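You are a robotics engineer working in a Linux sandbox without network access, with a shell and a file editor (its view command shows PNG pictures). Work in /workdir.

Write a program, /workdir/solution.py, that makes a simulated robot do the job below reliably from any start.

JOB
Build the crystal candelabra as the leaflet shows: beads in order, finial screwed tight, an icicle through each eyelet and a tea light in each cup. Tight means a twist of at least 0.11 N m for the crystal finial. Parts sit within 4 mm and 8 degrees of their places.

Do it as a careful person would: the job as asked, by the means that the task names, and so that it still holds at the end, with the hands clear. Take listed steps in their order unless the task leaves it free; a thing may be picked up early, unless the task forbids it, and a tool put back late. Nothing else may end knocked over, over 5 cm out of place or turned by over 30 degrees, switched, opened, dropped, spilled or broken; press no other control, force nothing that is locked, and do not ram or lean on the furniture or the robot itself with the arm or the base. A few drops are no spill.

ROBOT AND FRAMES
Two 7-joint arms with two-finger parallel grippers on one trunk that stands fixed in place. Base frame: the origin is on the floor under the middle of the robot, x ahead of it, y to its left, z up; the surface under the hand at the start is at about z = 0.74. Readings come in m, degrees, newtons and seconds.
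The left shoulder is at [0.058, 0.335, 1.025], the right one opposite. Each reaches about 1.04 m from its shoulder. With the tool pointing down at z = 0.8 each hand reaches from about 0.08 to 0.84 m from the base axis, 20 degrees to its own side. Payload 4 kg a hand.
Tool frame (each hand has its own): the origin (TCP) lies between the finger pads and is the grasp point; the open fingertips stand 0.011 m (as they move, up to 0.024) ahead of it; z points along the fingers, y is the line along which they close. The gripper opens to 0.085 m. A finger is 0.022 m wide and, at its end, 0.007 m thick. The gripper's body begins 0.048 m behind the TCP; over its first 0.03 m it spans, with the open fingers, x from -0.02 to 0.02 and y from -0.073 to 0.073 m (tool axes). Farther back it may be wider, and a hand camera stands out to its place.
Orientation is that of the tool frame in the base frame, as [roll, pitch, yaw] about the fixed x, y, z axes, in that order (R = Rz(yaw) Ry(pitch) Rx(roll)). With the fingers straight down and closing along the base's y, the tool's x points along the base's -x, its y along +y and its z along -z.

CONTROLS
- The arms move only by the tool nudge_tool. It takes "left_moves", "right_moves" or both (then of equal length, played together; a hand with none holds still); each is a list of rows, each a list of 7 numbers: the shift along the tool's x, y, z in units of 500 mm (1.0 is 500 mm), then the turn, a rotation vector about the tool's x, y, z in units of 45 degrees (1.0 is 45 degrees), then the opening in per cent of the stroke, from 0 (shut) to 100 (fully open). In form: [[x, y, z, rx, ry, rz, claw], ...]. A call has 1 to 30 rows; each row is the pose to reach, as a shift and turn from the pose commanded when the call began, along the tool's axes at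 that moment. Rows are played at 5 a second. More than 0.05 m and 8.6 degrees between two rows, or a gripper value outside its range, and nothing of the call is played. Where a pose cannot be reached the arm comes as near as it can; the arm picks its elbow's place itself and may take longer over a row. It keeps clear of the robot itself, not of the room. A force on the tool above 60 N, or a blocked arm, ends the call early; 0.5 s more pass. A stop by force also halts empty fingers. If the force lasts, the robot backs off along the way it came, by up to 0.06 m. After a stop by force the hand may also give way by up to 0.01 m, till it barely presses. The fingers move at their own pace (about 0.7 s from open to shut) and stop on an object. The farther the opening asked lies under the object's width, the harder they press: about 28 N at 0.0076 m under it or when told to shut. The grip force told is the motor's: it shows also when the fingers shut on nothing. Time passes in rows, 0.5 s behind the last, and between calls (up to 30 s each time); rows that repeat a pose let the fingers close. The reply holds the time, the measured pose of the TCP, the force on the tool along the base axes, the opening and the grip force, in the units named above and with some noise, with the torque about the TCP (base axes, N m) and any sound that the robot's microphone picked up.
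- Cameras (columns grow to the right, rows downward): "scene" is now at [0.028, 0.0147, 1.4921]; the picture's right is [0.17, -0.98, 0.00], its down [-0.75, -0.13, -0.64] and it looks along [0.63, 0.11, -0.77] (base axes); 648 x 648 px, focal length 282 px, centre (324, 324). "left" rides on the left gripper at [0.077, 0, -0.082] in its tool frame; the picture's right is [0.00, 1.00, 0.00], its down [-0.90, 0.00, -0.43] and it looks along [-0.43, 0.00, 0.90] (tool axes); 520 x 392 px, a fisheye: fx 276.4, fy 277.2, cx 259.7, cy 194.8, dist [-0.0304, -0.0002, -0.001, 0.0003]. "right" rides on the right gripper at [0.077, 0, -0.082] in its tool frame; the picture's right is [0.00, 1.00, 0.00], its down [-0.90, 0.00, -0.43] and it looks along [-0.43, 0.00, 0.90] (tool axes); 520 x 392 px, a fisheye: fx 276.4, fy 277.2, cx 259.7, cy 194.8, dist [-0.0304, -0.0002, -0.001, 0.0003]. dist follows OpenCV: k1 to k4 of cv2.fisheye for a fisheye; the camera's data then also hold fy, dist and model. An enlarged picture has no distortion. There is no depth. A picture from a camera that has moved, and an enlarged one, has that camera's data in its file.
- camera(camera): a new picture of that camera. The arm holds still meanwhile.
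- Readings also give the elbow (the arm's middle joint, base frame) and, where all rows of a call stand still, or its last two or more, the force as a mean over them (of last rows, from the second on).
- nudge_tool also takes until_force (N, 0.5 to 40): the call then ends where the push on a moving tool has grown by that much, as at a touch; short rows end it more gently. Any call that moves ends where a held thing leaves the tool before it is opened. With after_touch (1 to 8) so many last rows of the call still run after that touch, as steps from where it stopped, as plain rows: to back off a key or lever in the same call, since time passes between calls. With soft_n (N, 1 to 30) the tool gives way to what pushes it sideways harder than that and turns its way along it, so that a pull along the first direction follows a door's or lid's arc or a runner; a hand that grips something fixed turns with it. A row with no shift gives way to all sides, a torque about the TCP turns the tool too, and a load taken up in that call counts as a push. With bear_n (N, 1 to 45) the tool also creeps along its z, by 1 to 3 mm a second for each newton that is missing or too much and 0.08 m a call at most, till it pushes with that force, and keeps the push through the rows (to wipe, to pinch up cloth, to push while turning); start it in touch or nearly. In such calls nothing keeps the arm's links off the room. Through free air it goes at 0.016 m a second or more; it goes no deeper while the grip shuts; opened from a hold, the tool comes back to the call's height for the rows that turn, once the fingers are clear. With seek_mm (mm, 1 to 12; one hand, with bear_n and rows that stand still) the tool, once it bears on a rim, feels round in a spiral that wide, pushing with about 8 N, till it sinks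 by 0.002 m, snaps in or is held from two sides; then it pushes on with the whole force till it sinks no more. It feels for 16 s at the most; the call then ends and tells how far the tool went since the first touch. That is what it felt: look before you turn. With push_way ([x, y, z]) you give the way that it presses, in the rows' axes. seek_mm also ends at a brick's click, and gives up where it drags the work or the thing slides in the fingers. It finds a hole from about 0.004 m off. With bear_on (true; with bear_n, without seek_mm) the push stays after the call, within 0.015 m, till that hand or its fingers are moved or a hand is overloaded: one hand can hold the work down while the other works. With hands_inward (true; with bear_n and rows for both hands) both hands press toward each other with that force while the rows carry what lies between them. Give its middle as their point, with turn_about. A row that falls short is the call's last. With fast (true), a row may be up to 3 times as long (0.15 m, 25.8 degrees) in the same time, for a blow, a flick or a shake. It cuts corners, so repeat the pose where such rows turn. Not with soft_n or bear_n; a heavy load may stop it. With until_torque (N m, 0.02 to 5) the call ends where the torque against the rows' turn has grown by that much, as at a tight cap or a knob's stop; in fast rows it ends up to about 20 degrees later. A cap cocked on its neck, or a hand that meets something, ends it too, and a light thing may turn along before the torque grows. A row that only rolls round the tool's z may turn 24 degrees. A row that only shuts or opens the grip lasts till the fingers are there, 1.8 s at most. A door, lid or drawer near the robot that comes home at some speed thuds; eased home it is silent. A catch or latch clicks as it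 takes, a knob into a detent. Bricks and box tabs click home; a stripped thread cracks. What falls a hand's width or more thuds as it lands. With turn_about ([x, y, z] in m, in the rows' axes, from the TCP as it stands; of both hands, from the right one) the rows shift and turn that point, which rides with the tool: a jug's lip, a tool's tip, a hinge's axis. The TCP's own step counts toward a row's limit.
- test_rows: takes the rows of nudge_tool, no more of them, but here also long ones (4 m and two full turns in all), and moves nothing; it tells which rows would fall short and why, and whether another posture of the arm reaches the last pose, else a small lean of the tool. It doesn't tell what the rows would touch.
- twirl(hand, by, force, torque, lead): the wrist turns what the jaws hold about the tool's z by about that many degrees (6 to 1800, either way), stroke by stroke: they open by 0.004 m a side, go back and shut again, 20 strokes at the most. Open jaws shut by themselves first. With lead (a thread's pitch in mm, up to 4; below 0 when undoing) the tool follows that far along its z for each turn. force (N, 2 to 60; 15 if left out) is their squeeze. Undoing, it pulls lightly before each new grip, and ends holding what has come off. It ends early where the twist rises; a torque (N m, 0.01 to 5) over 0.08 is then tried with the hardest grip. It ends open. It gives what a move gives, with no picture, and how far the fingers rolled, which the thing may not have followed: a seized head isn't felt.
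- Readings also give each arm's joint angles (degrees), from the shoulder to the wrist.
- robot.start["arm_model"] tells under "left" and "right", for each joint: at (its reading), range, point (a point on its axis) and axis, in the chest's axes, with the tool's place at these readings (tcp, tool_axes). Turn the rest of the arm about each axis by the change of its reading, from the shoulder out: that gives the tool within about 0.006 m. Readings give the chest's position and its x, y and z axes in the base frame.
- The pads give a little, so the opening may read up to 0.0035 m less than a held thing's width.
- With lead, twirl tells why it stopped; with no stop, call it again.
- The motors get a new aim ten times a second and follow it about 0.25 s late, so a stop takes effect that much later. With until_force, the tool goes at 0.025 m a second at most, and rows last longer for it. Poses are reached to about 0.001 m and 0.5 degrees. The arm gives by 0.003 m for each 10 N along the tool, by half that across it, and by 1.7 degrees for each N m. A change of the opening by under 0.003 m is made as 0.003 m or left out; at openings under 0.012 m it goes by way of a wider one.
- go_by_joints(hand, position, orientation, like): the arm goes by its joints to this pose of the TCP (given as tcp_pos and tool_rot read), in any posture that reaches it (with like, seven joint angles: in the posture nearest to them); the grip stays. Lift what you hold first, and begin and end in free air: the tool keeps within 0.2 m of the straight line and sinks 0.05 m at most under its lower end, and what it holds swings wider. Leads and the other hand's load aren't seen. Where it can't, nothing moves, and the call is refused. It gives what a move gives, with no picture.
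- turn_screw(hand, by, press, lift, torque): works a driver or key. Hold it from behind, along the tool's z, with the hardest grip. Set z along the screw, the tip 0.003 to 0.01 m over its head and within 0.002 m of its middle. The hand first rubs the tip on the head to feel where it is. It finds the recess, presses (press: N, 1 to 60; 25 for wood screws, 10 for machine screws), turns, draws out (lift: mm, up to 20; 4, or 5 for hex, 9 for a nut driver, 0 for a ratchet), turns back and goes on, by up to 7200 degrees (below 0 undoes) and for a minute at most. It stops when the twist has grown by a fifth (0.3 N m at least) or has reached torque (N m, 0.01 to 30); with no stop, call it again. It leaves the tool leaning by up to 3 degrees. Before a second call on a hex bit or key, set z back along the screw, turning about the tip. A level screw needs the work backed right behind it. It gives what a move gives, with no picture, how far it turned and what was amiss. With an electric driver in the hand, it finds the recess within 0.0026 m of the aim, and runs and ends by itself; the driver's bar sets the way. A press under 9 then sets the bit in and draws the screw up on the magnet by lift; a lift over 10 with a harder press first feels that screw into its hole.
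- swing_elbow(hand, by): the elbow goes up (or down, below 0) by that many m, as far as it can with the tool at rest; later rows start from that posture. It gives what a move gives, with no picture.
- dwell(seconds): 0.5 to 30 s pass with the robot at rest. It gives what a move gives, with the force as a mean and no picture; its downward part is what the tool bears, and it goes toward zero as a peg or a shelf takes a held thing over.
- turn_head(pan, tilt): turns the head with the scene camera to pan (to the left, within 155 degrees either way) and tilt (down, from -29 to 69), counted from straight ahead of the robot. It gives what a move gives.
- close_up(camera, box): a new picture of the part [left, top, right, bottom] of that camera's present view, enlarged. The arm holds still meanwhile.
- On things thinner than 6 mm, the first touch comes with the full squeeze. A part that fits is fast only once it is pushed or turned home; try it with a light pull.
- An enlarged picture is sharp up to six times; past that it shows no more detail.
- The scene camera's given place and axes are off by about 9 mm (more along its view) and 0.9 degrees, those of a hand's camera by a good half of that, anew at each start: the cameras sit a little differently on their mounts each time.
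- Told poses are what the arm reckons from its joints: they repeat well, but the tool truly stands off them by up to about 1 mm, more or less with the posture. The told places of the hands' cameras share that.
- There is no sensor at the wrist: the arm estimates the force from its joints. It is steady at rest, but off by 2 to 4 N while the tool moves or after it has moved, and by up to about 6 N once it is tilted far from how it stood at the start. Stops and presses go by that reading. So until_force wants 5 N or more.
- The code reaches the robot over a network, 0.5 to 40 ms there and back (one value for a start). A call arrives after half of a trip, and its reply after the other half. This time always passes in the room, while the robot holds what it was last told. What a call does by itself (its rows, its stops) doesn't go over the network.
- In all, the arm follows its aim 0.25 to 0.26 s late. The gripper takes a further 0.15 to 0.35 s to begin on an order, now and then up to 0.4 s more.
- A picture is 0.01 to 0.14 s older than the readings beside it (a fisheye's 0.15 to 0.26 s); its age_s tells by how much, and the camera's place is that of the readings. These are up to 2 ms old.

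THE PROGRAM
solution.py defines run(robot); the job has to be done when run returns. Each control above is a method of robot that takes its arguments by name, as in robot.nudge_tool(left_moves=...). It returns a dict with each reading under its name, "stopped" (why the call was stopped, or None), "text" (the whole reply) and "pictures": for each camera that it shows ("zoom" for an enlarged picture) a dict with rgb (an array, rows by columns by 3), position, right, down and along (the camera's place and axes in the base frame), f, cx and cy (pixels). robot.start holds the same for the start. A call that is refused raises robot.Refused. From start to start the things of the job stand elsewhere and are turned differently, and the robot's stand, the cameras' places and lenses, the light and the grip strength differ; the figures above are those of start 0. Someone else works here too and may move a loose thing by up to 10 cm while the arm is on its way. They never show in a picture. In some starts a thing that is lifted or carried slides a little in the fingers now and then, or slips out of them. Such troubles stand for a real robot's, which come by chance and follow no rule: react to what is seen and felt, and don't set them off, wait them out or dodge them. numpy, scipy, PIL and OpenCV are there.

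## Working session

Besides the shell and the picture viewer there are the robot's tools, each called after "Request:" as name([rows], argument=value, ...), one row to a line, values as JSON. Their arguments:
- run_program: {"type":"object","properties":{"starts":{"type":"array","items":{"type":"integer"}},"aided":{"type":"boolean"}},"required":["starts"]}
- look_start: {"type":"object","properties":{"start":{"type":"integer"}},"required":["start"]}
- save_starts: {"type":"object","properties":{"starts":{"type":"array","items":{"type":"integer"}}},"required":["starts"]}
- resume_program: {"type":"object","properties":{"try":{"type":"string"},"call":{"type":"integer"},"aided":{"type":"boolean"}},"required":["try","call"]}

Start 0 reads:
time_s: 0.0
left_tcp_pos: [0.5049, 0.2007, 1.0549]
left_tool_rot: [-179.9, 0.1, 179.9]
left_force: [0.0, 0.0, 0.0]
left_torque: [0.0, 0.0, 0.0]
left_grip_width: 0.0851
left_gripper_force: 0.0
left_joint angles: [-16.2, 30.7, -55.5, 76.9, 25.0, 84.9, 142.6]
left_elbow: [0.26, 0.3961, 1.3889]
right_tcp_pos: [0.4415, -0.1291, 1.0508]
right_tool_rot: [-180.0, 0.0, -180.0]
right_force: [0.0, 0.0, 0.0]
right_torque: [0.0, 0.0, 0.0]
right_grip_width: 0.0851
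right_gripper_force: 0.1
right_joint angles: [-0.5, 22.0, -41.3, 84.1, 14.6, 79.4, 138.7]
right_elbow: [0.213, -0.338, 1.4171]
chest position: [0.0, -0.0, 1.0249]
chest axes: [[1.0, 0.0002, 0.0], [-0.0002, 1.0, 0.0], [0.0, 0.0, 1.0]]
head pan, tilt: [9.9, 50.0]
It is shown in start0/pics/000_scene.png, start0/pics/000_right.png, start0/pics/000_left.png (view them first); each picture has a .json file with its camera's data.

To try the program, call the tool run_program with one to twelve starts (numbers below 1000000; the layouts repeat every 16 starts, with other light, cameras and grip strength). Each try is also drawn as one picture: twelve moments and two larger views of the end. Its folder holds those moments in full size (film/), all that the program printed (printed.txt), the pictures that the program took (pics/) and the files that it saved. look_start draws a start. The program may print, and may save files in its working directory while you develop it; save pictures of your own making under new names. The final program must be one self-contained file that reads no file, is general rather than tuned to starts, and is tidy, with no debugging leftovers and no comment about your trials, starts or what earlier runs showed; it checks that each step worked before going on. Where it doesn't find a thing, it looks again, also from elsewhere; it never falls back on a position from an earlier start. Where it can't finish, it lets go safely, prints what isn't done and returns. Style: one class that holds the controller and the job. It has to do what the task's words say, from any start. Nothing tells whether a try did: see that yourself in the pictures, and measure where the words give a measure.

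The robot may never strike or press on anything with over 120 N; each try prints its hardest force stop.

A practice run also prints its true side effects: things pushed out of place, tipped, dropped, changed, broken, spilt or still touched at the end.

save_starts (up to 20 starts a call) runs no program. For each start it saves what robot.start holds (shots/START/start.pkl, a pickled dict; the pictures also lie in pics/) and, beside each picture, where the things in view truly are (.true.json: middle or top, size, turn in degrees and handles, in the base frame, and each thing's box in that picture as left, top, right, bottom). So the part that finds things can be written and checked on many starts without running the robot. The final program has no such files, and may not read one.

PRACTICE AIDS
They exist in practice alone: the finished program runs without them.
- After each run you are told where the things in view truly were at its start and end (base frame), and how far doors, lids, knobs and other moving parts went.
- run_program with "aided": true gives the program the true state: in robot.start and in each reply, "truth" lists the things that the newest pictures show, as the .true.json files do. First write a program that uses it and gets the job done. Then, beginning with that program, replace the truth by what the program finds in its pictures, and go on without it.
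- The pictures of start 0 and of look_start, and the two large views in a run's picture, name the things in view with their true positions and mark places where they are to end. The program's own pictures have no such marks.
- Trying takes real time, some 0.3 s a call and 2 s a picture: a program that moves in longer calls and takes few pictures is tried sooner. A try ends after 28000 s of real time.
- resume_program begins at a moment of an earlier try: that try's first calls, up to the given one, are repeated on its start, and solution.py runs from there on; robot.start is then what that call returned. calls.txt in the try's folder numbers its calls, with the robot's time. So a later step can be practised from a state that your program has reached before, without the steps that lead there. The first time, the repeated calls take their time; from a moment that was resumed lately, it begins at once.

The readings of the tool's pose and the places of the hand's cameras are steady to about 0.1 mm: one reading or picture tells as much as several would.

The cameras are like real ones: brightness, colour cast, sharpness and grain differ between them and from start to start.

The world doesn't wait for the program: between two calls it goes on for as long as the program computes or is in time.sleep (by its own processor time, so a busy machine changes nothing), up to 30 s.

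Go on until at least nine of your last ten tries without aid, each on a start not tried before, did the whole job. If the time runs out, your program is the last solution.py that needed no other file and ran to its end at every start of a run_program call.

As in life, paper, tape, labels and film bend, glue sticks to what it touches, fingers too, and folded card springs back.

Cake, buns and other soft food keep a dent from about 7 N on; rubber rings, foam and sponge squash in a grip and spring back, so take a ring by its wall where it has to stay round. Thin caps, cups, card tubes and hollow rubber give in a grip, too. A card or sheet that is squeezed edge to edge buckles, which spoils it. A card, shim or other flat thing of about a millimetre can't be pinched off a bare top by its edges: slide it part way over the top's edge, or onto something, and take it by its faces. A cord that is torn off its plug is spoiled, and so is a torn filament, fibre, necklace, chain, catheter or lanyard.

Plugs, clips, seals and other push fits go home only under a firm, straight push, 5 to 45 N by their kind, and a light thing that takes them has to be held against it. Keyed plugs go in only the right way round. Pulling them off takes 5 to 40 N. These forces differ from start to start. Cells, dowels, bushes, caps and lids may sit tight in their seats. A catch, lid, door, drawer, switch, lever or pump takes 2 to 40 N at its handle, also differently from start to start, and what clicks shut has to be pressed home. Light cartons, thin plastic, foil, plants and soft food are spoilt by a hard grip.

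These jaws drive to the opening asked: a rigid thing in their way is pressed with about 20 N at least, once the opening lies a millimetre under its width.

```bash
cd /workdir; ls -laR . | head -50; cat start0/pics/*.json; nproc; free -g; python3 -c "import cv2, scipy, numpy; print(cv2.__version__, scipy.__version__, numpy.__version__)"; python3 --version; pip list 2>/dev/null
```

```text
.:
total 16
drwxr-xr-x  4 agent agent 4096 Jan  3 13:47 .
drwxr-xr-x 22 root  root  4096 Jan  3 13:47 ..
drwxr-xr-x  2 agent agent 4096 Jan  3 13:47 pics
drwxr-xr-x  3 agent agent 4096 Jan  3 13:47 start0

./pics:
total 8
drwxr-xr-x 2 agent agent 4096 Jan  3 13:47 .
drwxr-xr-x 4 agent agent 4096 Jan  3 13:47 ..

./start0:
total 12
drwxr-xr-x 3 agent agent 4096 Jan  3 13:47 .
drwxr-xr-x 4 agent agent 4096 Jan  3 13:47 ..
drwxr-xr-x 2 agent agent 4096 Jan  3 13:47 pics

./start0/pics:
total 1160
drwxr-xr-x 2 agent agent   4096 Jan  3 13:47 .
drwxr-xr-x 3 agent agent   4096 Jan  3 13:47 ..
-rw-r--r-- 1 agent agent    274 Jan  1  1970 000_left.json
-rw-r--r-- 1 agent agent 305482 Jan  1  1970 000_left.png
-rw-r--r-- 1 agent agent    274 Jan  1  1970 000_right.json
-rw-r--r-- 1 agent agent 273306 Jan  1  1970 000_right.png
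-rw-r--r-- 1 agent agent    195 Jan  1  1970 000_scene.json
-rw-r--r-- 1 agent agent 584605 Jan  1  1970 000_scene.png
{"position": [0.4289, 0.2022, 1.1364], "right": [0.0016, 1.0, -0.0012], "down": [0.9026, -0.0009, 0.4305], "along": [0.4305, -0.0017, -0.9026], "f": 276.4, "cx": 259.7, "cy": 194.8, "fy": 277.2, "dist": [-0.0304, -0.0002, -0.001, 0.0003], "model": "fisheye", "age_s": 0.213}{"position": [0.364, -0.1288, 1.1334], "right": [0.0004, 1.0, -0.0003], "down": [0.9026, -0.0002, 0.4305], "along": [0.4305, -0.0005, -0.9026], "f": 276.4, "cx": 259.7, "cy": 194.8, "fy": 277.2, "dist": [-0.0304, -0.0002, -0.001, 0.0003], "model": "fisheye", "age_s": 0.216}{"position": [0.028, 0.0147, 1.4921], "right": [0.1726, -0.985, 0.0], "down": [-0.7546, -0.1323, -0.6427], "along": [0.633, 0.1109, -0.7661], "f": 281.9, "cx": 324.0, "cy": 324.0, "age_s": 0.039}2
               total        used        free      shared  buff/cache   available
Mem:               3           0           3           0           0           3
Swap:              0           0           0
4.12.0 1.16.1 2.3.5
Python 3.13.15
```

View /workdir/start0/pics/000_scene.png

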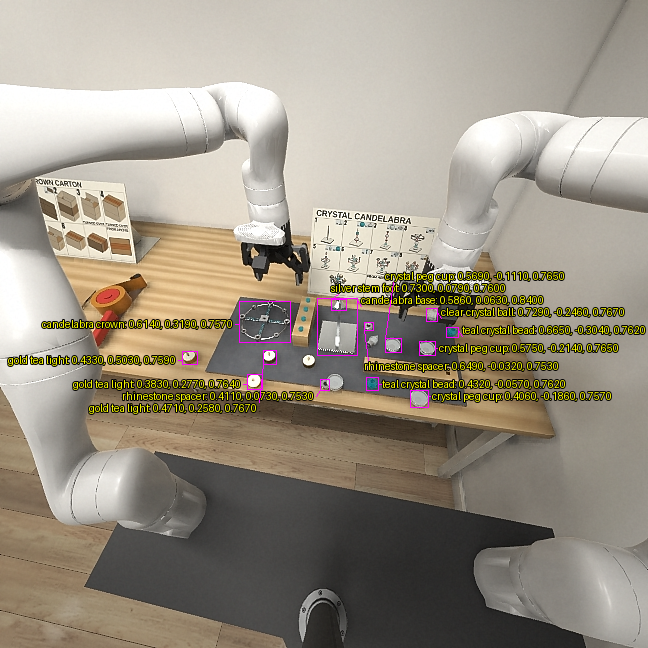

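View /workdir/start0/pics/000_right.png

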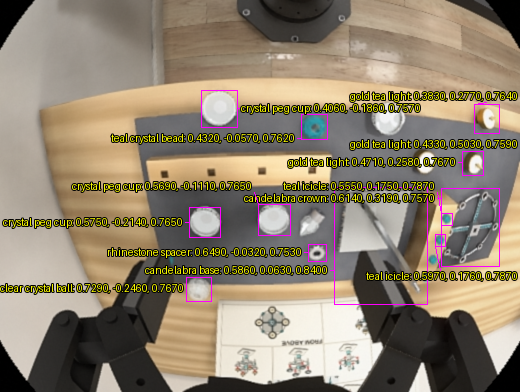

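View /workdir/start0/pics/000_left.png

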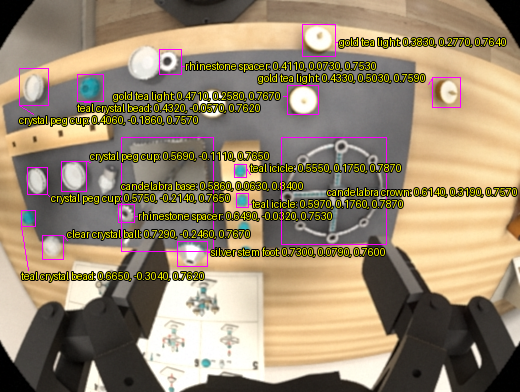

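Request:
save_starts(starts=[0,1,2,3,4,5,6,7,8,9,10,11,12,13,14,15])

```text
shots/0: start.pkl, pics/000_scene.true.json, pics/000_right.true.json, pics/000_left.true.json
shots/1: start.pkl, pics/000_scene.true.json, pics/000_right.true.json, pics/000_left.true.json
shots/2: start.pkl, pics/000_scene.true.json, pics/000_right.true.json, pics/000_left.true.json
shots/3: start.pkl, pics/000_scene.true.json, pics/000_right.true.json, pics/000_left.true.json
shots/4: start.pkl, pics/000_scene.true.json, pics/000_right.true.json, pics/000_left.true.json
shots/5: start.pkl, pics/000_scene.true.json, pics/000_right.true.json, pics/000_left.true.json
shots/6: start.pkl, pics/000_scene.true.json, pics/000_right.true.json, pics/000_left.true.json
shots/7: start.pkl, pics/000_scene.true.json, pics/000_right.true.json, pics/000_left.true.json
shots/8: start.pkl, pics/000_scene.true.json, pics/000_right.true.json, pics/000_left.true.json
shots/9: start.pkl, pics/000_scene.true.json, pics/000_right.true.json, pics/000_left.true.json
shots/10: start.pkl, pics/000_scene.true.json, pics/000_right.true.json, pics/000_left.true.json
shots/11: start.pkl, pics/000_scene.true.json, pics/000_right.true.json, pics/000_left.true.json
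shots/12: start.pkl, pics/000_scene.true.json, pics/000_right.true.json, pics/000_left.true.json
shots/13: start.pkl, pics/000_scene.true.json, pics/000_right.true.json, pics/000_left.true.json
shots/14: start.pkl, pics/000_scene.true.json, pics/000_right.true.json, pics/000_left.true.json
shots/15: start.pkl, pics/000_scene.true.json, pics/000_right.true.json, pics/000_left.true.json
```

```bash
cd /workdir; ls -R shots/0; for f in shots/0/pics/*.true.json; do echo $f; cat $f; echo; done; python3 -c "
import pickle
d=pickle.load(open('shots/0/start.pkl','rb'))
for k,v in d.items():
    if k=='pictures':
        for c,p in v.items(): print(c,{a:(b if a!='rgb' else b.shape) for a,b in p.items()})
    else: print(k,repr(v))
"
```

```text
shots/0:
pics
start.pkl

shots/0/pics:
000_left.json
000_left.png
000_left.true.json
000_right.json
000_right.png
000_right.true.json
000_scene.json
000_scene.png
000_scene.true.json
shots/0/pics/000_left.true.json
{"time_s": 0.0, "things": [{"name": "candelabra base", "centre": [0.586, 0.063, 0.84], "size": [0.116, 0.116, 0.183], "yaw": -88.0, "tilt": 0, "foot_top_z": [0.748, 0.931], "box": [121, 137, 213, 251]}, {"name": "silver stem foot", "centre": [0.73, 0.079, 0.76], "size": [0.048, 0.05, 0.026], "yaw": 65.0, "tilt": 18, "foot_top_z": [0.737, 0.783], "box": [177, 241, 207, 266]}, {"name": "teal crystal bead", "centre": [0.432, -0.057, 0.762], "size": [0.032, 0.034, 0.028], "yaw": -127.0, "tilt": 0, "foot_top_z": [0.748, 0.776], "box": [77, 74, 103, 101]}, {"name": "rhinestone spacer", "centre": [0.649, -0.032, 0.753], "size": [0.027, 0.028, 0.01], "yaw": 116.0, "tilt": 0, "foot_top_z": [0.748, 0.758], "box": [118, 204, 134, 222]}, {"name": "clear crystal ball", "centre": [0.729, -0.246, 0.767], "size": [0.042, 0.044, 0.038], "yaw":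 61.0, "tilt": 0, "foot_top_z": [0.748, 0.786], "box": [42, 235, 63, 259]}, {"name": "rhinestone spacer", "centre": [0.411, 0.073, 0.753], "size": [0.027, 0.028, 0.01], "yaw": 153.0, "tilt": 0, "foot_top_z": [0.748, 0.758], "box": [159, 49, 181, 74]}, {"name": "candelabra crown", "centre": [0.614, 0.319, 0.757], "size": [0.175, 0.175, 0.018], "yaw": -88.0, "tilt": 0, "foot_top_z": [0.748, 0.766], "box": [281, 137, 386, 244]}, {"name": "teal crystal bead", "centre": [0.665, -0.304, 0.762], "size": [0.032, 0.034, 0.028], "yaw": -38.0, "tilt": 0, "foot_top_z": [0.748, 0.776], "box": [21, 210, 35, 226]}, {"name": "crystal peg cup", "centre": [0.406, -0.186, 0.757], "size": [0.045, 0.045, 0.035], "yaw": 114.0, "tilt": 0, "foot_top_z": [0.74, 0.775], "box": [19, 68, 48, 105]}, {"name": "gold tea light", "centre": [0.383, 0.277, 0.764], "size": [0.038, 0.038, 0.039], "yaw": -176.0, "tilt": 15, "foot_top_z": [0.74, 0.788], "box": [302, 24, 335, 56]}, {"name": "teal icicle", "centre": [0.555, 0.175, 0.787], "size": [0.015, 0.015, 0.063], "yaw": -88.0, "tilt": 0, "foot_top_z": [0.756, 0.819], "box": [234, 164, 246, 177]}, {"name": "crystal peg cup", "centre": [0.575, -0.214, 0.765], "size": [0.045, 0.045, 0.035], "yaw": 150.0, "tilt": 0, "foot_top_z": [0.748, 0.783], "box": [27, 167, 47, 194]}, {"name": "gold tea light", "centre": [0.471, 0.258, 0.767], "size": [0.038, 0.038, 0.039], "yaw": 94.0, "tilt": 0, "foot_top_z": [0.748, 0.787], "box": [287, 85, 318, 114]}, {"name": "teal icicle", "centre": [0.597, 0.176, 0.787], "size": [0.015, 0.015, 0.063], "yaw": -88.0, "tilt": 0, "foot_top_z": [0.756, 0.819], "box": [236, 193, 248, 207]}, {"name": "crystal peg cup", "centre": [0.569, -0.111, 0.765], "size": [0.045, 0.045, 0.035], "yaw": 148.0, "tilt": 0, "foot_top_z": [0.748, 0.783],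 "box": [61, 161, 86, 191]}, {"name": "gold tea light", "centre": [0.433, 0.503, 0.759], "size": [0.038, 0.038, 0.039], "yaw": 141.0, "tilt": 0, "foot_top_z": [0.74, 0.779], "box": [432, 77, 460, 107]}]}
shots/0/pics/000_right.true.json
{"time_s": 0.0, "things": [{"name": "candelabra base", "centre": [0.586, 0.063, 0.84], "size": [0.116, 0.116, 0.183], "yaw": -88.0, "tilt": 0, "foot_top_z": [0.748, 0.931], "box": [334, 187, 427, 304]}, {"name": "silver stem foot", "centre": [0.73, 0.079, 0.76], "size": [0.048, 0.05, 0.026], "yaw": 65.0, "tilt": 18, "foot_top_z": [0.737, 0.783]}, {"name": "teal crystal bead", "centre": [0.432, -0.057, 0.762], "size": [0.032, 0.034, 0.028], "yaw": -127.0, "tilt": 0, "foot_top_z": [0.748, 0.776], "box": [301, 114, 327, 139]}, {"name": "rhinestone spacer", "centre": [0.649, -0.032, 0.753], "size": [0.027, 0.028, 0.01], "yaw": 116.0, "tilt": 0, "foot_top_z": [0.748, 0.758], "box": [308, 244, 326, 261]}, {"name": "clear crystal ball", "centre": [0.729, -0.246, 0.767], "size": [0.042, 0.044, 0.038], "yaw": 61.0, "tilt": 0, "foot_top_z": [0.748, 0.786], "box": [186, 277, 211, 301]}, {"name": "rhinestone spacer", "centre": [0.411, 0.073, 0.753], "size": [0.027, 0.028, 0.01], "yaw": 153.0, "tilt": 0, "foot_top_z": [0.748, 0.758]}, {"name": "candelabra crown", "centre": [0.614, 0.319, 0.757], "size": [0.175, 0.175, 0.018], "yaw": -88.0, "tilt": 0, "foot_top_z": [0.748, 0.766], "box": [441, 188, 499, 266]}, {"name": "teal crystal bead", "centre": [0.665, -0.304, 0.762], "size": [0.032, 0.034, 0.028], "yaw": -38.0, "tilt": 0, "foot_top_z": [0.748, 0.776]}, {"name": "crystal peg cup", "centre": [0.406, -0.186, 0.757], "size": [0.045, 0.045, 0.035], "yaw": 114.0, "tilt": 0, "foot_top_z": [0.74, 0.775], "box": [201, 90, 237, 127]}, {"name": "gold tea light",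 "centre": [0.383, 0.277, 0.764], "size": [0.038, 0.038, 0.039], "yaw": -176.0, "tilt": 15, "foot_top_z": [0.74, 0.788], "box": [474, 104, 499, 133]}, {"name": "teal icicle", "centre": [0.555, 0.175, 0.787], "size": [0.015, 0.015, 0.063], "yaw": -88.0, "tilt": 0, "foot_top_z": [0.756, 0.819], "box": [441, 213, 452, 225]}, {"name": "crystal peg cup", "centre": [0.575, -0.214, 0.765], "size": [0.045, 0.045, 0.035], "yaw": 150.0, "tilt": 0, "foot_top_z": [0.748, 0.783], "box": [189, 207, 220, 237]}, {"name": "gold tea light", "centre": [0.471, 0.258, 0.767], "size": [0.038, 0.038, 0.039], "yaw": 94.0, "tilt": 0, "foot_top_z": [0.748, 0.787], "box": [462, 151, 483, 175]}, {"name": "teal icicle", "centre": [0.597, 0.176, 0.787], "size": [0.015, 0.015, 0.063], "yaw": -88.0, "tilt": 0, "foot_top_z": [0.756, 0.819], "box": [435, 234, 445, 246]}, {"name": "crystal peg cup", "centre": [0.569, -0.111, 0.765], "size": [0.045, 0.045, 0.035], "yaw": 148.0, "tilt": 0, "foot_top_z": [0.748, 0.783], "box": [258, 204, 290, 235]}, {"name": "gold tea light", "centre": [0.433, 0.503, 0.759], "size": [0.038, 0.038, 0.039], "yaw": 141.0, "tilt": 0, "foot_top_z": [0.74, 0.779], "box": [527, 143, 543, 164]}]}
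shots/0/pics/000_scene.true.json
{"time_s": 0.0, "things": [{"name": "candelabra base", "centre": [0.586, 0.063, 0.84], "size": [0.116, 0.116, 0.183], "yaw": -88.0, "tilt": 0, "foot_top_z": [0.748, 0.931], "box": [317, 298, 357, 355]}, {"name": "silver stem foot", "centre": [0.73, 0.079, 0.76], "size": [0.048, 0.05, 0.026], "yaw": 65.0, "tilt": 18, "foot_top_z": [0.737, 0.783], "box": [331, 299, 346, 310]}, {"name": "teal crystal bead", "centre": [0.432, -0.057, 0.762], "size": [0.032, 0.034, 0.028], "yaw": -127.0, "tilt": 0, "foot_top_z": [0.748, 0.776], "box": [366, 377, 378, 390]}, {"name": "rhinestone spacer", "centre": [0.649, -0.032, 0.753], "size": [0.027, 0.028, 0.01], "yaw": 116.0, "tilt": 0, "foot_top_z": [0.748, 0.758], "box": [364, 322, 373, 330]}, {"name": "clear crystal ball", "centre": [0.729, -0.246, 0.767], "size": [0.042, 0.044, 0.038], "yaw": 61.0, "tilt": 0, "foot_top_z": [0.748, 0.786], "box": [426, 308, 437, 321]}, {"name": "rhinestone spacer", "centre": [0.411, 0.073, 0.753], "size": [0.027, 0.028, 0.01], "yaw": 153.0, "tilt": 0, "foot_top_z": [0.748, 0.758], "box": [320, 379, 329, 390]}, {"name": "candelabra crown", "centre": [0.614, 0.319, 0.757], "size": [0.175, 0.175, 0.018], "yaw": -88.0, "tilt": 0, "foot_top_z": [0.748, 0.766], "box": [239, 301, 290, 342]}, {"name": "teal crystal bead", "centre": [0.665, -0.304, 0.762], "size": [0.032, 0.034, 0.028], "yaw": -38.0, "tilt": 0, "foot_top_z": [0.748, 0.776], "box": [446, 327, 458, 337]}, {"name": "crystal peg cup", "centre": [0.406, -0.186, 0.757], "size": [0.045, 0.045, 0.035], "yaw": 114.0, "tilt": 0, "foot_top_z": [0.74, 0.775], "box": [410, 390, 428, 407]}, {"name": "gold tea light", "centre": [0.383, 0.277, 0.764], "size": [0.038, 0.038, 0.039], "yaw": -176.0, "tilt": 15, "foot_top_z": [0.74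, 0.788], "box": [247, 374, 262, 389]}, {"name": "teal icicle", "centre": [0.555, 0.175, 0.787], "size": [0.015, 0.015, 0.063], "yaw": -88.0, "tilt": 0, "foot_top_z": [0.756, 0.819]}, {"name": "crystal peg cup", "centre": [0.575, -0.214, 0.765], "size": [0.045, 0.045, 0.035], "yaw": 150.0, "tilt": 0, "foot_top_z": [0.748, 0.783], "box": [419, 341, 435, 355]}, {"name": "gold tea light", "centre": [0.471, 0.258, 0.767], "size": [0.038, 0.038, 0.039], "yaw": 94.0, "tilt": 0, "foot_top_z": [0.748, 0.787], "box": [263, 350, 276, 364]}, {"name": "teal icicle", "centre": [0.597, 0.176, 0.787], "size": [0.015, 0.015, 0.063], "yaw": -88.0, "tilt": 0, "foot_top_z": [0.756, 0.819]}, {"name": "crystal peg cup", "centre": [0.569, -0.111, 0.765], "size": [0.045, 0.045, 0.035], "yaw": 148.0, "tilt": 0, "foot_top_z": [0.748, 0.783], "box": [385, 338, 401, 352]}, {"name": "gold tea light", "centre": [0.433, 0.503, 0.759], "size": [0.038, 0.038, 0.039], "yaw": 141.0, "tilt": 0, "foot_top_z": [0.74, 0.779], "box": [182, 351, 197, 364]}]}
stopped None
text 'time_s: 0.0\nleft_tcp_pos: [0.5049, 0.2007, 1.0549]\nleft_tool_rot: [-179.9, 0.1, 179.9]\nleft_force: [0.0, 0.0, 0.0]\nleft_torque: [0.0, 0.0, 0.0]\nleft_grip_width: 0.0851\nleft_gripper_force: 0.0\nleft_joint angles: [-16.2, 30.7, -55.5, 76.9, 25.0, 84.9, 142.6]\nleft_elbow: [0.26, 0.3961, 1.3889]\nright_tcp_pos: [0.4415, -0.1291, 1.0508]\nright_tool_rot: [-180.0, 0.0, -180.0]\nright_force: [0.0, 0.0, 0.0]\nright_torque: [0.0, 0.0, 0.0]\nright_grip_width: 0.0851\nright_gripper_force: 0.1\nright_joint angles: [-0.5, 22.0, -41.3, 84.1, 14.6, 79.4, 138.7]\nright_elbow: [0.213, -0.338, 1.4171]\nchest position: [0.0, -0.0, 1.0249]\nchest axes: [[1.0, 0.0002, 0.0], [-0.0002, 1.0, 0.0], [0.0, 0.0, 1.0]]\nhead pan, tilt: [9.9, 50.0]'
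time_s 0.0
left_tcp_pos [0.5049, 0.2007, 1.0549]
left_tool_rot [-179.9, 0.1, 179.9]
left_force [0.0, 0.0, 0.0]
left_torque [0.0, 0.0, 0.0]
left_grip_width 0.0851
left_gripper_force 0.0
left_joint angles [-16.2, 30.7, -55.5, 76.9, 25.0, 84.9, 142.6]
left_elbow [0.26, 0.3961, 1.3889]
right_tcp_pos [0.4415, -0.1291, 1.0508]
right_tool_rot [-180.0, 0.0, -180.0]
right_force [0.0, 0.0, 0.0]
right_torque [0.0, 0.0, 0.0]
right_grip_width 0.0851
right_gripper_force 0.1
right_joint angles [-0.5, 22.0, -41.3, 84.1, 14.6, 79.4, 138.7]
right_elbow [0.213, -0.338, 1.4171]
chest position [0.0, -0.0, 1.0249]
chest axes [[1.0, 0.0002, 0.0], [-0.0002, 1.0, 0.0], [0.0, 0.0, 1.0]]
head pan, tilt [9.9, 50.0]
scene {'position': array([0.028 , 0.0147, 1.4921]), 'right': array([ 0.1726, -0.985 ,  0.    ]), 'down': array([-0.7546, -0.1323, -0.6427]), 'along': array([ 0.633 ,  0.1109, -0.7661]), 'f': 281.9, 'cx': 324.0, 'cy': 324.0, 'age_s': 0.039, 'rgb': (648, 648, 3)}
right {'position': array([ 0.364 , -0.1288,  1.1334]), 'right': array([ 4.e-04,  1.e+00, -3.e-04]), 'down': array([ 9.026e-01, -2.000e-04,  4.305e-01]), 'along': array([ 4.305e-01, -5.000e-04, -9.026e-01]), 'f': 276.4, 'cx': 259.7, 'cy': 194.8, 'fy': 277.2, 'dist': array([-0.0304, -0.0002, -0.001 ,  0.0003]), 'model': 'fisheye', 'age_s': 0.216, 'rgb': (392, 520, 3)}
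left {'position': array([0.4289, 0.2022, 1.1364]), 'right': array([ 0.0016,  1.    , -0.0012]), 'down': array([ 9.026e-01, -9.000e-04,  4.305e-01]), 'along': array([ 0.4305, -0.0017, -0.9026]), 'f': 276.4, 'cx': 259.7, 'cy': 194.8, 'fy': 277.2, 'dist': array([-0.0304, -0.0002, -0.001 ,  0.0003]), 'model': 'fisheye', 'age_s': 0.213, 'rgb': (392, 520, 3)}
arm_model {'left': {'at': [-16.19, 30.7, -55.51, 76.94, 24.98, 84.9, 142.56], 'range': [[-175.0, 175.0], [-126.0, 126.0], [-175.0, 175.0], [2.0, 145.0], [-175.0, 175.0], [-117.0, 117.0], [-175.0, 175.0]], 'point': [[0.06, 0.33, -0.1284], [0.0585, 0.3352, 0.0], [0.1599, 0.3712, 0.1809], [0.2597, 0.3964, 0.3645], [0.421, 0.2653, 0.349], [0.5046, 0.2009, 0.3397], [0.5047, 0.2006, 0.1722]], 'axis': [[0.0, 0.0, -1.0], [-0.2788, 0.9604, 0.0], [0.4903, 0.1423, 0.8599], [0.5227, 0.7414, -0.4208], [0.7901, -0.6067, -0.0874], [0.609, 0.7932, 0.0], [0.0012, -0.001, -1.0]], 'slides': [False, False, False, False, False, False, False], 'tcp': [0.5049, 0.2004, 0.0302], 'tool_axes': [[-1.0, 0.0013, -0.0012], [0.0013, 1.0, -0.001], [0.0012, -0.001, -1.0]]}, 'right': {'at': [-0.54, 21.96, -41.28, 84.07, 14.57, 79.39, 138.65], 'range': [[-175.0, 175.0], [-126.0, 126.0], [-175.0, 175.0], [2.0, 145.0], [-175.0, 175.0], [-117.0, 117.0], [-175.0, 175.0]], 'point': [[0.06, -0.33, -0.1284], [0.06, -0.3354, 0.0], [0.1385, -0.3425, 0.1951], [0.2133, -0.3384, 0.3918], [0.3633, -0.1983, 0.3551], [0.4414, -0.1293, 0.3356], [0.4414, -0.1293, 0.1682]], 'axis': [[0.0, 0.0, 1.0], [0.0094, 1.0, 0.0], [-0.3739, 0.0035, -0.9275], [-0.6047, 0.7573, 0.2467], [-0.738, -0.6493, 0.1837], [-0.6606, 0.7508, -0.0006], [-0.0006, 0.0002, 1.0]], 'slides': [False, False, False, False, False, False, False], 'tcp': [0.4415, -0.1293, 0.0261], 'tool_axes': [[-1.0, 0.0001, -0.0006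], [0.0001, 1.0, -0.0002], [0.0006, -0.0002, -1.0]]}}
```

```bash
cd /workdir; cat > solution.py <<'E'
def run(robot):
    r = robot.camera(camera="scene")
    print(r["text"])
    r = robot.close_up(camera="scene", box=[300,200,440,310])
    print(r["text"])
    print({k:v for k,v in r["pictures"]["zoom"].items() if k!='rgb'}, r["pictures"]["zoom"]['rgb'].shape)
    r = robot.close_up(camera="scene", box=[305,205,375,265])
    r = robot.close_up(camera="scene", box=[230,290,370,400])
    r = robot.close_up(camera="scene", box=[340,290,480,420])
    r = robot.close_up(camera="left", box=[270,130,400,250])
    print({k:v for k,v in r["pictures"]["zoom"].items() if k!='rgb'}, r["pictures"]["zoom"]['rgb'].shape)
    r = robot.close_up(camera="left", box=[0,0,520,392])
    print({k:v for k,v in r["pictures"]["zoom"].items() if k!='rgb'}, r["pictures"]["zoom"]['rgb'].shape)
    print(r.get("truth"))
    r = robot.nudge_tool(left_moves=[[0,0,-0.02,0,0,0,100]])
    print(r["text"], r.keys(), r["pictures"].keys())
    print(r.get("truth"))
    print(dir(robot))
E
python3 - <<'E'
from PIL import Image
ims=[Image.open(f'/workdir/shots/{i}/pics/000_scene.png').crop((100,150,548,450)) for i in range(16)]
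W=Image.new('RGB',(448*4,300*4))
for i,im in enumerate(ims): W.paste(im,((i%4)*448,(i//4)*300))
W.save('/workdir/all_scene.png')
E
```

```text
(no output)
```

Request:
run_program(starts=[0], aided=true)

```text
start 0: the program ran to its end; ended at 1 s after 8 calls; force stops 0; side effects: none; picture: runs/002_start0/film.png
truly, at the start (base frame, m): candelabra base middle [0.586, 0.063, 0.84], turned -88.0 degrees; silver stem foot middle [0.73, 0.079, 0.76], turned 65.0 degrees; teal crystal bead middle [0.432, -0.057, 0.762], turned -127.0 degrees; rhinestone spacer middle [0.649, -0.032, 0.753], turned 116.0 degrees; clear crystal ball middle [0.729, -0.246, 0.767], turned 61.0 degrees; rhinestone spacer middle [0.411, 0.073, 0.753], turned 153.0 degrees; candelabra crown middle [0.614, 0.319, 0.757], turned -88.0 degrees; teal crystal bead middle [0.665, -0.304, 0.762], turned -38.0 degrees; crystal peg cup middle [0.406, -0.186, 0.757], turned 114.0 degrees; gold tea light middle [0.383, 0.277, 0.764], turned -176.0 degrees; teal icicle middle [0.555, 0.175, 0.787], turned -88.0 degrees; crystal peg cup middle [0.575, -0.214, 0.765], turned 150.0 degrees; gold tea light middle [0.471, 0.258, 0.767], turned 94.0 degrees; teal icicle middle [0.597, 0.176, 0.787], turned -88.0 degrees; crystal peg cup middle [0.569, -0.111, 0.765], turned 148.0 degrees; gold tea light middle [0.433, 0.503, 0.759], turned 141.0 degrees
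truly, at the end (base frame, m): candelabra base middle [0.586, 0.063, 0.84], turned -88.0 degrees; silver stem foot middle [0.73, 0.079, 0.76], turned 65.0 degrees; teal crystal bead middle [0.432, -0.057, 0.762], turned -127.0 degrees; rhinestone spacer middle [0.649, -0.032, 0.753], turned 116.0 degrees; clear crystal ball middle [0.729, -0.246, 0.767], turned 61.0 degrees; rhinestone spacer middle [0.411, 0.073, 0.753], turned 153.0 degrees; candelabra crown middle [0.614, 0.319, 0.757], turned -88.0 degrees; teal crystal bead middle [0.665, -0.304, 0.762], turned -38.0 degrees; crystal peg cup middle [0.406, -0.186, 0.757], turned 114.0 degrees; gold tea light middle [0.383, 0.277, 0.764], turned -176.0 degrees; teal icicle middle [0.555, 0.175, 0.787], turned -88.0 degrees; crystal peg cup middle [0.575, -0.214, 0.765], turned 150.0 degrees; gold tea light middle [0.471, 0.258, 0.767], turned 94.0 degrees; teal icicle middle [0.597, 0.176, 0.787], turned -88.0 degrees; crystal peg cup middle [0.569, -0.111, 0.765], turned 148.0 degrees; gold tea light middle [0.433, 0.503, 0.759], turned 141.0 degrees
], 'size': [0.032, 0.034, 0.028], 'yaw': -127.0, 'tilt': 0, 'foot_top_z': [0.748, 0.776]}, {'name': 'rhinestone spacer', 'centre': [0.649, -0.032, 0.753], 'size': [0.027, 0.028, 0.01], 'yaw': 116.0, 'tilt': 0, 'foot_top_z': [0.748, 0.758]}, {'name': 'clear crystal ball', 'centre': [0.729, -0.246, 0.767], 'size': [0.042, 0.044, 0.038], 'yaw': 61.0, 'tilt': 0, 'foot_top_z': [0.748, 0.786]}, {'name': 'rhinestone spacer', 'centre': [0.411, 0.073, 0.753], 'size': [0.027, 0.028, 0.01], 'yaw': 153.0, 'tilt': 0, 'foot_top_z': [0.748, 0.758]}, {'name': 'candelabra crown', 'centre': [0.614, 0.319, 0.757], 'size': [0.175, 0.175, 0.018], 'yaw': -88.0, 'tilt': 0, 'foot_top_z': [0.748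, 0.766]}, {'name': 'teal crystal bead', 'centre': [0.665, -0.304, 0.762], 'size': [0.032, 0.034, 0.028], 'yaw': -38.0, 'tilt': 0, 'foot_top_z': [0.748, 0.776]}, {'name': 'crystal peg cup', 'centre': [0.406, -0.186, 0.757], 'size': [0.045, 0.045, 0.035], 'yaw': 114.0, 'tilt': 0, 'foot_top_z': [0.74, 0.775]}, {'name': 'gold tea light', 'centre': [0.383, 0.277, 0.764], 'size': [0.038, 0.038, 0.039], 'yaw': -176.0, 'tilt': 15, 'foot_top_z': [0.74, 0.788]}, {'name': 'teal icicle', 'centre': [0.555, 0.175, 0.787], 'size': [0.015, 0.015, 0.063], 'yaw': -88.0, 'tilt': 0, 'foot_top_z': [0.756, 0.819]}, {'name': 'crystal peg cup', 'centre': [0.575, -0.214, 0.765], 'size': [0.045, 0.045, 0.035], 'yaw': 150.0, 'tilt': 0, 'foot_top_z': [0.748, 0.783]}, {'name': 'gold tea light', 'centre': [0.471, 0.258, 0.767], 'size': [0.038, 0.038, 0.039], 'yaw': 94.0, 'tilt': 0, 'foot_top_z': [0.748, 0.787]}, {'name': 'teal icicle', 'centre': [0.597, 0.176, 0.787], 'size': [0.015, 0.015, 0.063], 'yaw': -88.0, 'tilt': 0, 'foot_top_z': [0.756, 0.819]}, {'name': 'crystal peg cup', 'centre': [0.569, -0.111, 0.765], 'size': [0.045, 0.045, 0.035], 'yaw': 148.0, 'tilt': 0, 'foot_top_z': [0.748, 0.783]}, {'name': 'gold tea light', 'centre': [0.433, 0.503, 0.759], 'size': [0.038, 0.038, 0.039], 'yaw': 141.0, 'tilt': 0, 'foot_top_z': [0.74, 0.779]}]
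['Refused', '__class__', '__copy__', '__deepcopy__', '__delattr__', '__dict__', '__dir__', '__doc__', '__eq__', '__firstlineno__', '__format__', '__ge__', '__getattr__', '__getattribute__', '__getstate__', '__gt__', '__hash__', '__init__', '__init_subclass__', '__le__', '__lt__', '__module__', '__ne__', '__new__', '__reduce__', '__reduce_ex__', '__repr__', '__setattr__', '__sizeof__', '__static_attributes__', '__str__', '__subclasshook__', '__weakref__', '_answer', '_n', 'start']
```

View /workdir/all_scene.png

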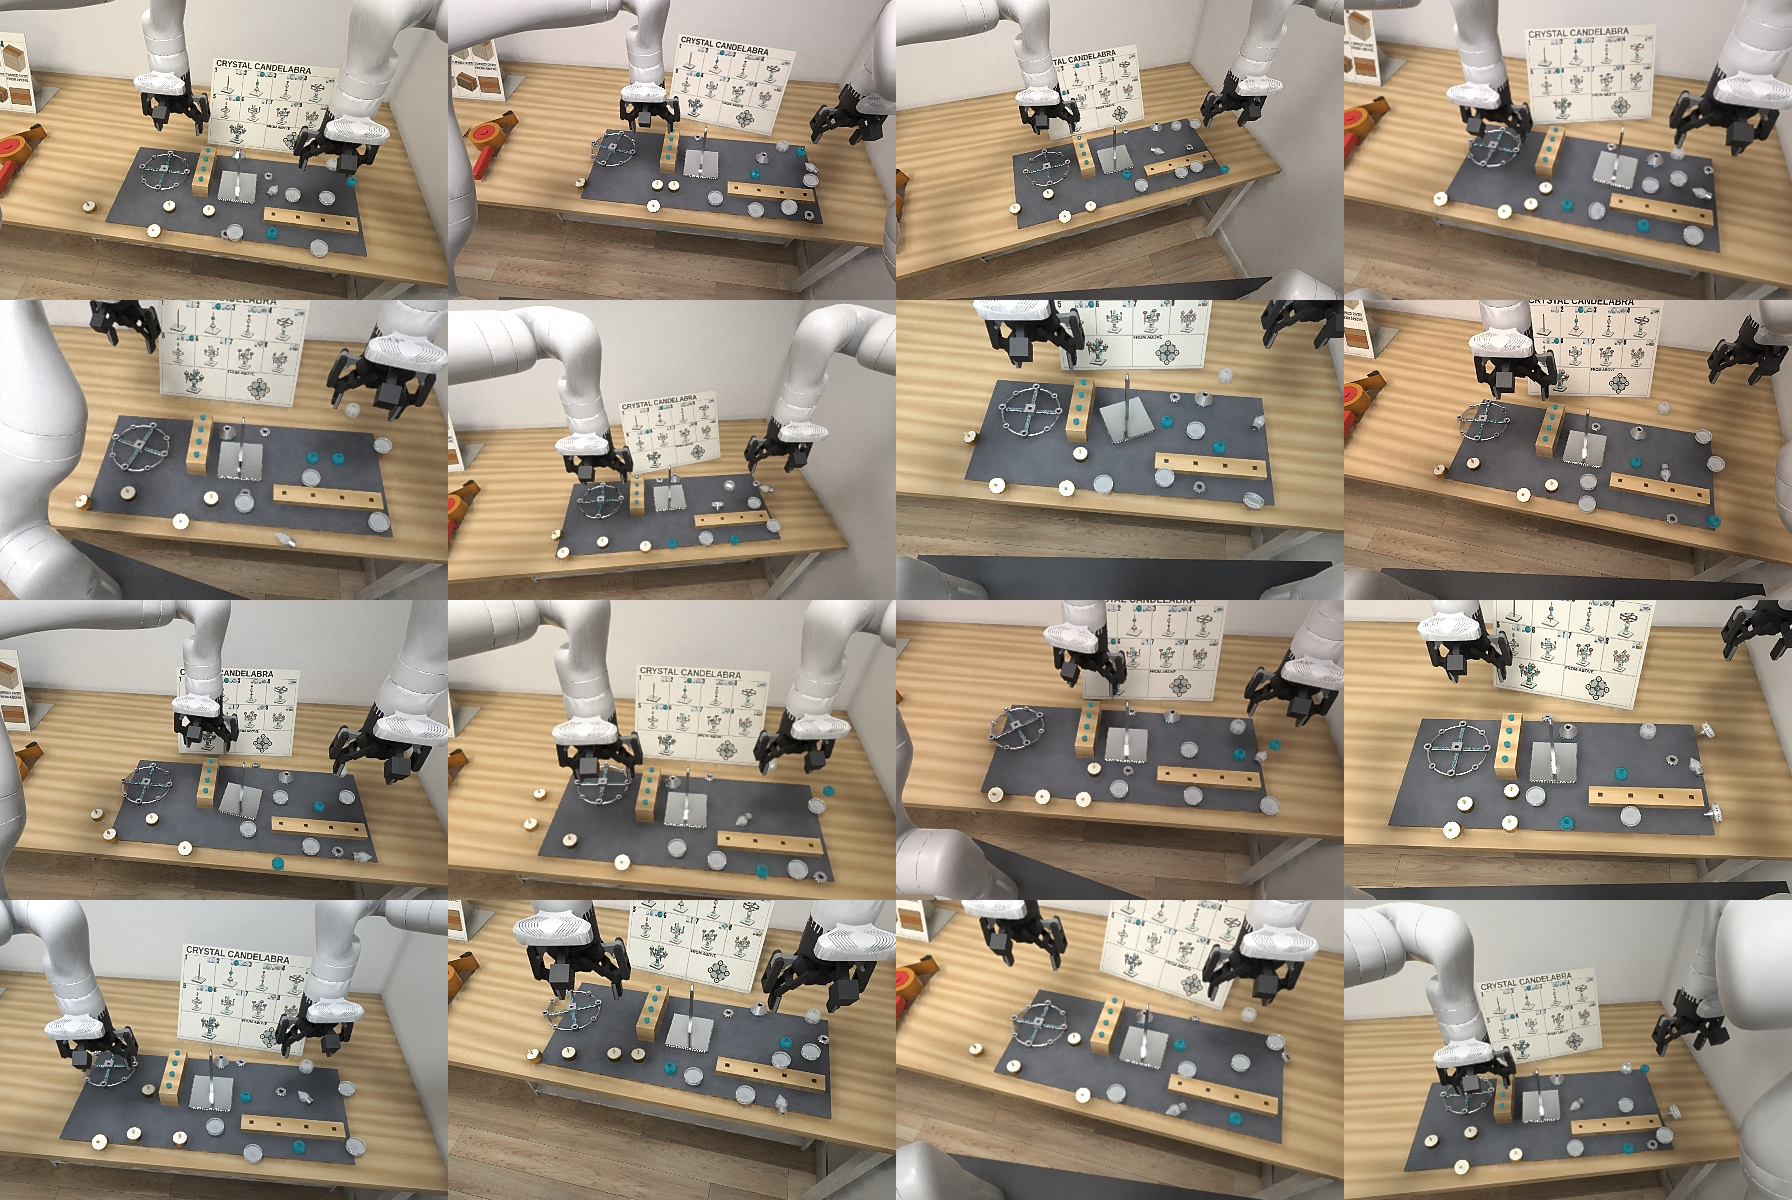

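```bash
cd /workdir; ls -R runs/002_start0; cat runs/002_start0/printed.txt | cut -c1-600; cat runs/002_start0/calls.txt
```

```text
runs/002_start0:
calls.txt
film
film.png
pics
printed.txt
solution.py

runs/002_start0/film:
00_0s.png
01_0s.png
02_0s.png
03_0s.png
04_0s.png
05_0s.png
06_0s.png
07_0s.png
08_0s.png
09_1s.png
10_1s.png
11_1s.png

runs/002_start0/pics:
000_left.json
000_left.png
000_right.json
000_right.png
000_scene.json
000_scene.png
001_scene.json
001_scene.png
002_zoom.json
002_zoom.png
003_zoom.json
003_zoom.png
004_zoom.json
004_zoom.png
005_zoom.json
005_zoom.png
006_zoom.json
006_zoom.png
007_zoom.json
007_zoom.png
taken
4.63 times; it has an f, cx and cy of its own
{'position': array([0.028 , 0.0147, 1.4921]), 'right': array([ 0.1725, -0.985 ,  0.    ]), 'down': array([-0.7547, -0.1321, -0.6427]), 'along': array([ 0.633 ,  0.1108, -0.7661]), 'f': 1304.8, 'cx': 111.1, 'cy': 643.4, 'age_s': 0.039} (648, 648, 3)
{'position': array([0.4289, 0.2021, 1.1363]), 'right': array([ 0.0021,  1.    , -0.0011]), 'down': array([ 0.9027, -0.0013,  0.4302]), 'along': array([ 0.4302, -0.0019, -0.9027]), 'f': 967.3, 'cx': -36.2, 'cy': 279.4, 'age_s': 0.22} (520, 520, 3)
{'position': array([0.4289, 0.2021, 1.1363]), 'right': array([ 0.002 ,  1.    , -0.0011]), 'down': array([ 0.9027, -0.0013,  0.4302]), 'along': array([ 0.4302, -0.0019, -0.9027]), 'f': 121.2, 'cx': 259.8, 'cy': 259.8, 'age_s': 0.217} (520, 520, 3)
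[{'name': 'candelabra base', 'centre': [0.586, 0.063, 0.84], 'size': [0.116, 0.116, 0.183], 'yaw': -88.0, 'tilt': 0, 'foot_top_z': [0.748, 0.931]}, {'name': 'silver stem foot', 'centre': [0.73, 0.079, 0.76], 'size': [0.048, 0.05, 0.026], 'yaw': 65.0, 'tilt': 18, 'foot_top_z': [0.737, 0.783]}, {'name': 'teal crystal bead', 'centre': [0.432, -0.057, 0.762], 'size': [0.032, 0.034, 0.028], 'yaw': -127.0, 'tilt': 0, 'foot_top_z': [0.748, 0.776]}, {'name': 'rhinestone spacer', 'centre': [0.649, -0.032, 0.753], 'size': [0.027, 0.028, 0.01], 'yaw': 116.0, 'tilt': 0, 'foot_top_z': [0.748, 0.758]}, {'na
time_s: 1.0
left_tcp_pos: [0.505, 0.2005, 1.0648]
left_tool_rot: [-179.9, 0.1, 179.9]
left_force: [-1.2, 0.0, 0.2]
left_torque: [0.13, -0.21, -0.07]
left_grip_width: 0.0851
left_gripper_force: 0.1
left_joint angles: [-16.1, 30.3, -55.6, 75.5, 24.7, 86.4, 143.0]
left_elbow: [0.258, 0.3951, 1.3909]
right_tcp_pos: [0.4415, -0.1291, 1.0509]
right_tool_rot: [-180.0, 0.0, -180.0]
right_force: [0.1, -0.1, 0.0]
right_torque: [0.0, 0.0, -0.01]
right_grip_width: 0.0851
right_gripper_force: 0.0
right_joint angles: [-0.5, 22.0, -41.3, 84.1, 14.6, 79.4, 138.6]
right_elbow: [0.213, -0.338, 1.4171]
left joints allow a turn about the tool's z of: [60.0, -350.0]
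chest position: [0.0, -0.0, 1.0249]
chest axes: [[1.0, 0.0, 0.0], [0.0, 1.0, 0.0], [0.0, 0.0, 1.0]]
head pan, tilt: [9.9, 50.0] dict_keys(['stopped', 'text', 'time_s', 'left_tcp_pos', 'left_tool_rot', 'left_force', 'left_torque', 'left_grip_width', 'left_gripper_force', 'left_joint angles', 'left_elbow', 'right_tcp_pos', 'right_tool_rot', 'right_force', 'right_torque', 'right_grip_width', 'right_gripper_force', 'right_joint angles', 'right_elbow', "left joints allow a turn about the tool's z of", 'chest position', 'chest axes', 'head pan, tilt', 'truth', 'pictures']) dict_keys([])
[{'name': 'candelabra base', 'centre': [0.586, 0.063, 0.84], 'size': [0.116, 0.116, 0.183], 'yaw': -88.0, 'tilt': 0, 'foot_top_z': [0.748, 0.931]}, {'name': 'silver stem foot', 'centre': [0.73, 0.079, 0.76], 'size': [0.048, 0.05, 0.026], 'yaw': 65.0, 'tilt': 18, 'foot_top_z': [0.737, 0.783]}, {'name': 'teal crystal bead', 'centre': [0.432, -0.057, 0.762], 'size': [0.032, 0.034, 0.028], 'yaw': -127.0, 'tilt': 0, 'foot_top_z': [0.748, 0.776]}, {'name': 'rhinestone spacer', 'centre': [0.649, -0.032, 0.753], 'size': [0.027, 0.028, 0.01], 'yaw': 116.0, 'tilt': 0, 'foot_top_z': [0.748, 0.758]}, {'na
['Refused', '__class__', '__copy__', '__deepcopy__', '__delattr__', '__dict__', '__dir__', '__doc__', '__eq__', '__firstlineno__', '__format__', '__ge__', '__getattr__', '__getattribute__', '__getstate__', '__gt__', '__hash__', '__init__', '__init_subclass__', '__le__', '__lt__', '__module__', '__ne__', '__new__', '__reduce__', '__reduce_ex__', '__repr__', '__setattr__', '__sizeof__', '__static_attributes__', '__str__', '__subclasshook__', '__weakref__', '_answer', '_n', 'start']
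1 0.1 s camera
2 0.1 s close_up
3 0.1 s close_up
4 0.2 s close_up
5 0.2 s close_up
6 0.2 s close_up
7 0.3 s close_up
8 1.0 s nudge_tool
```

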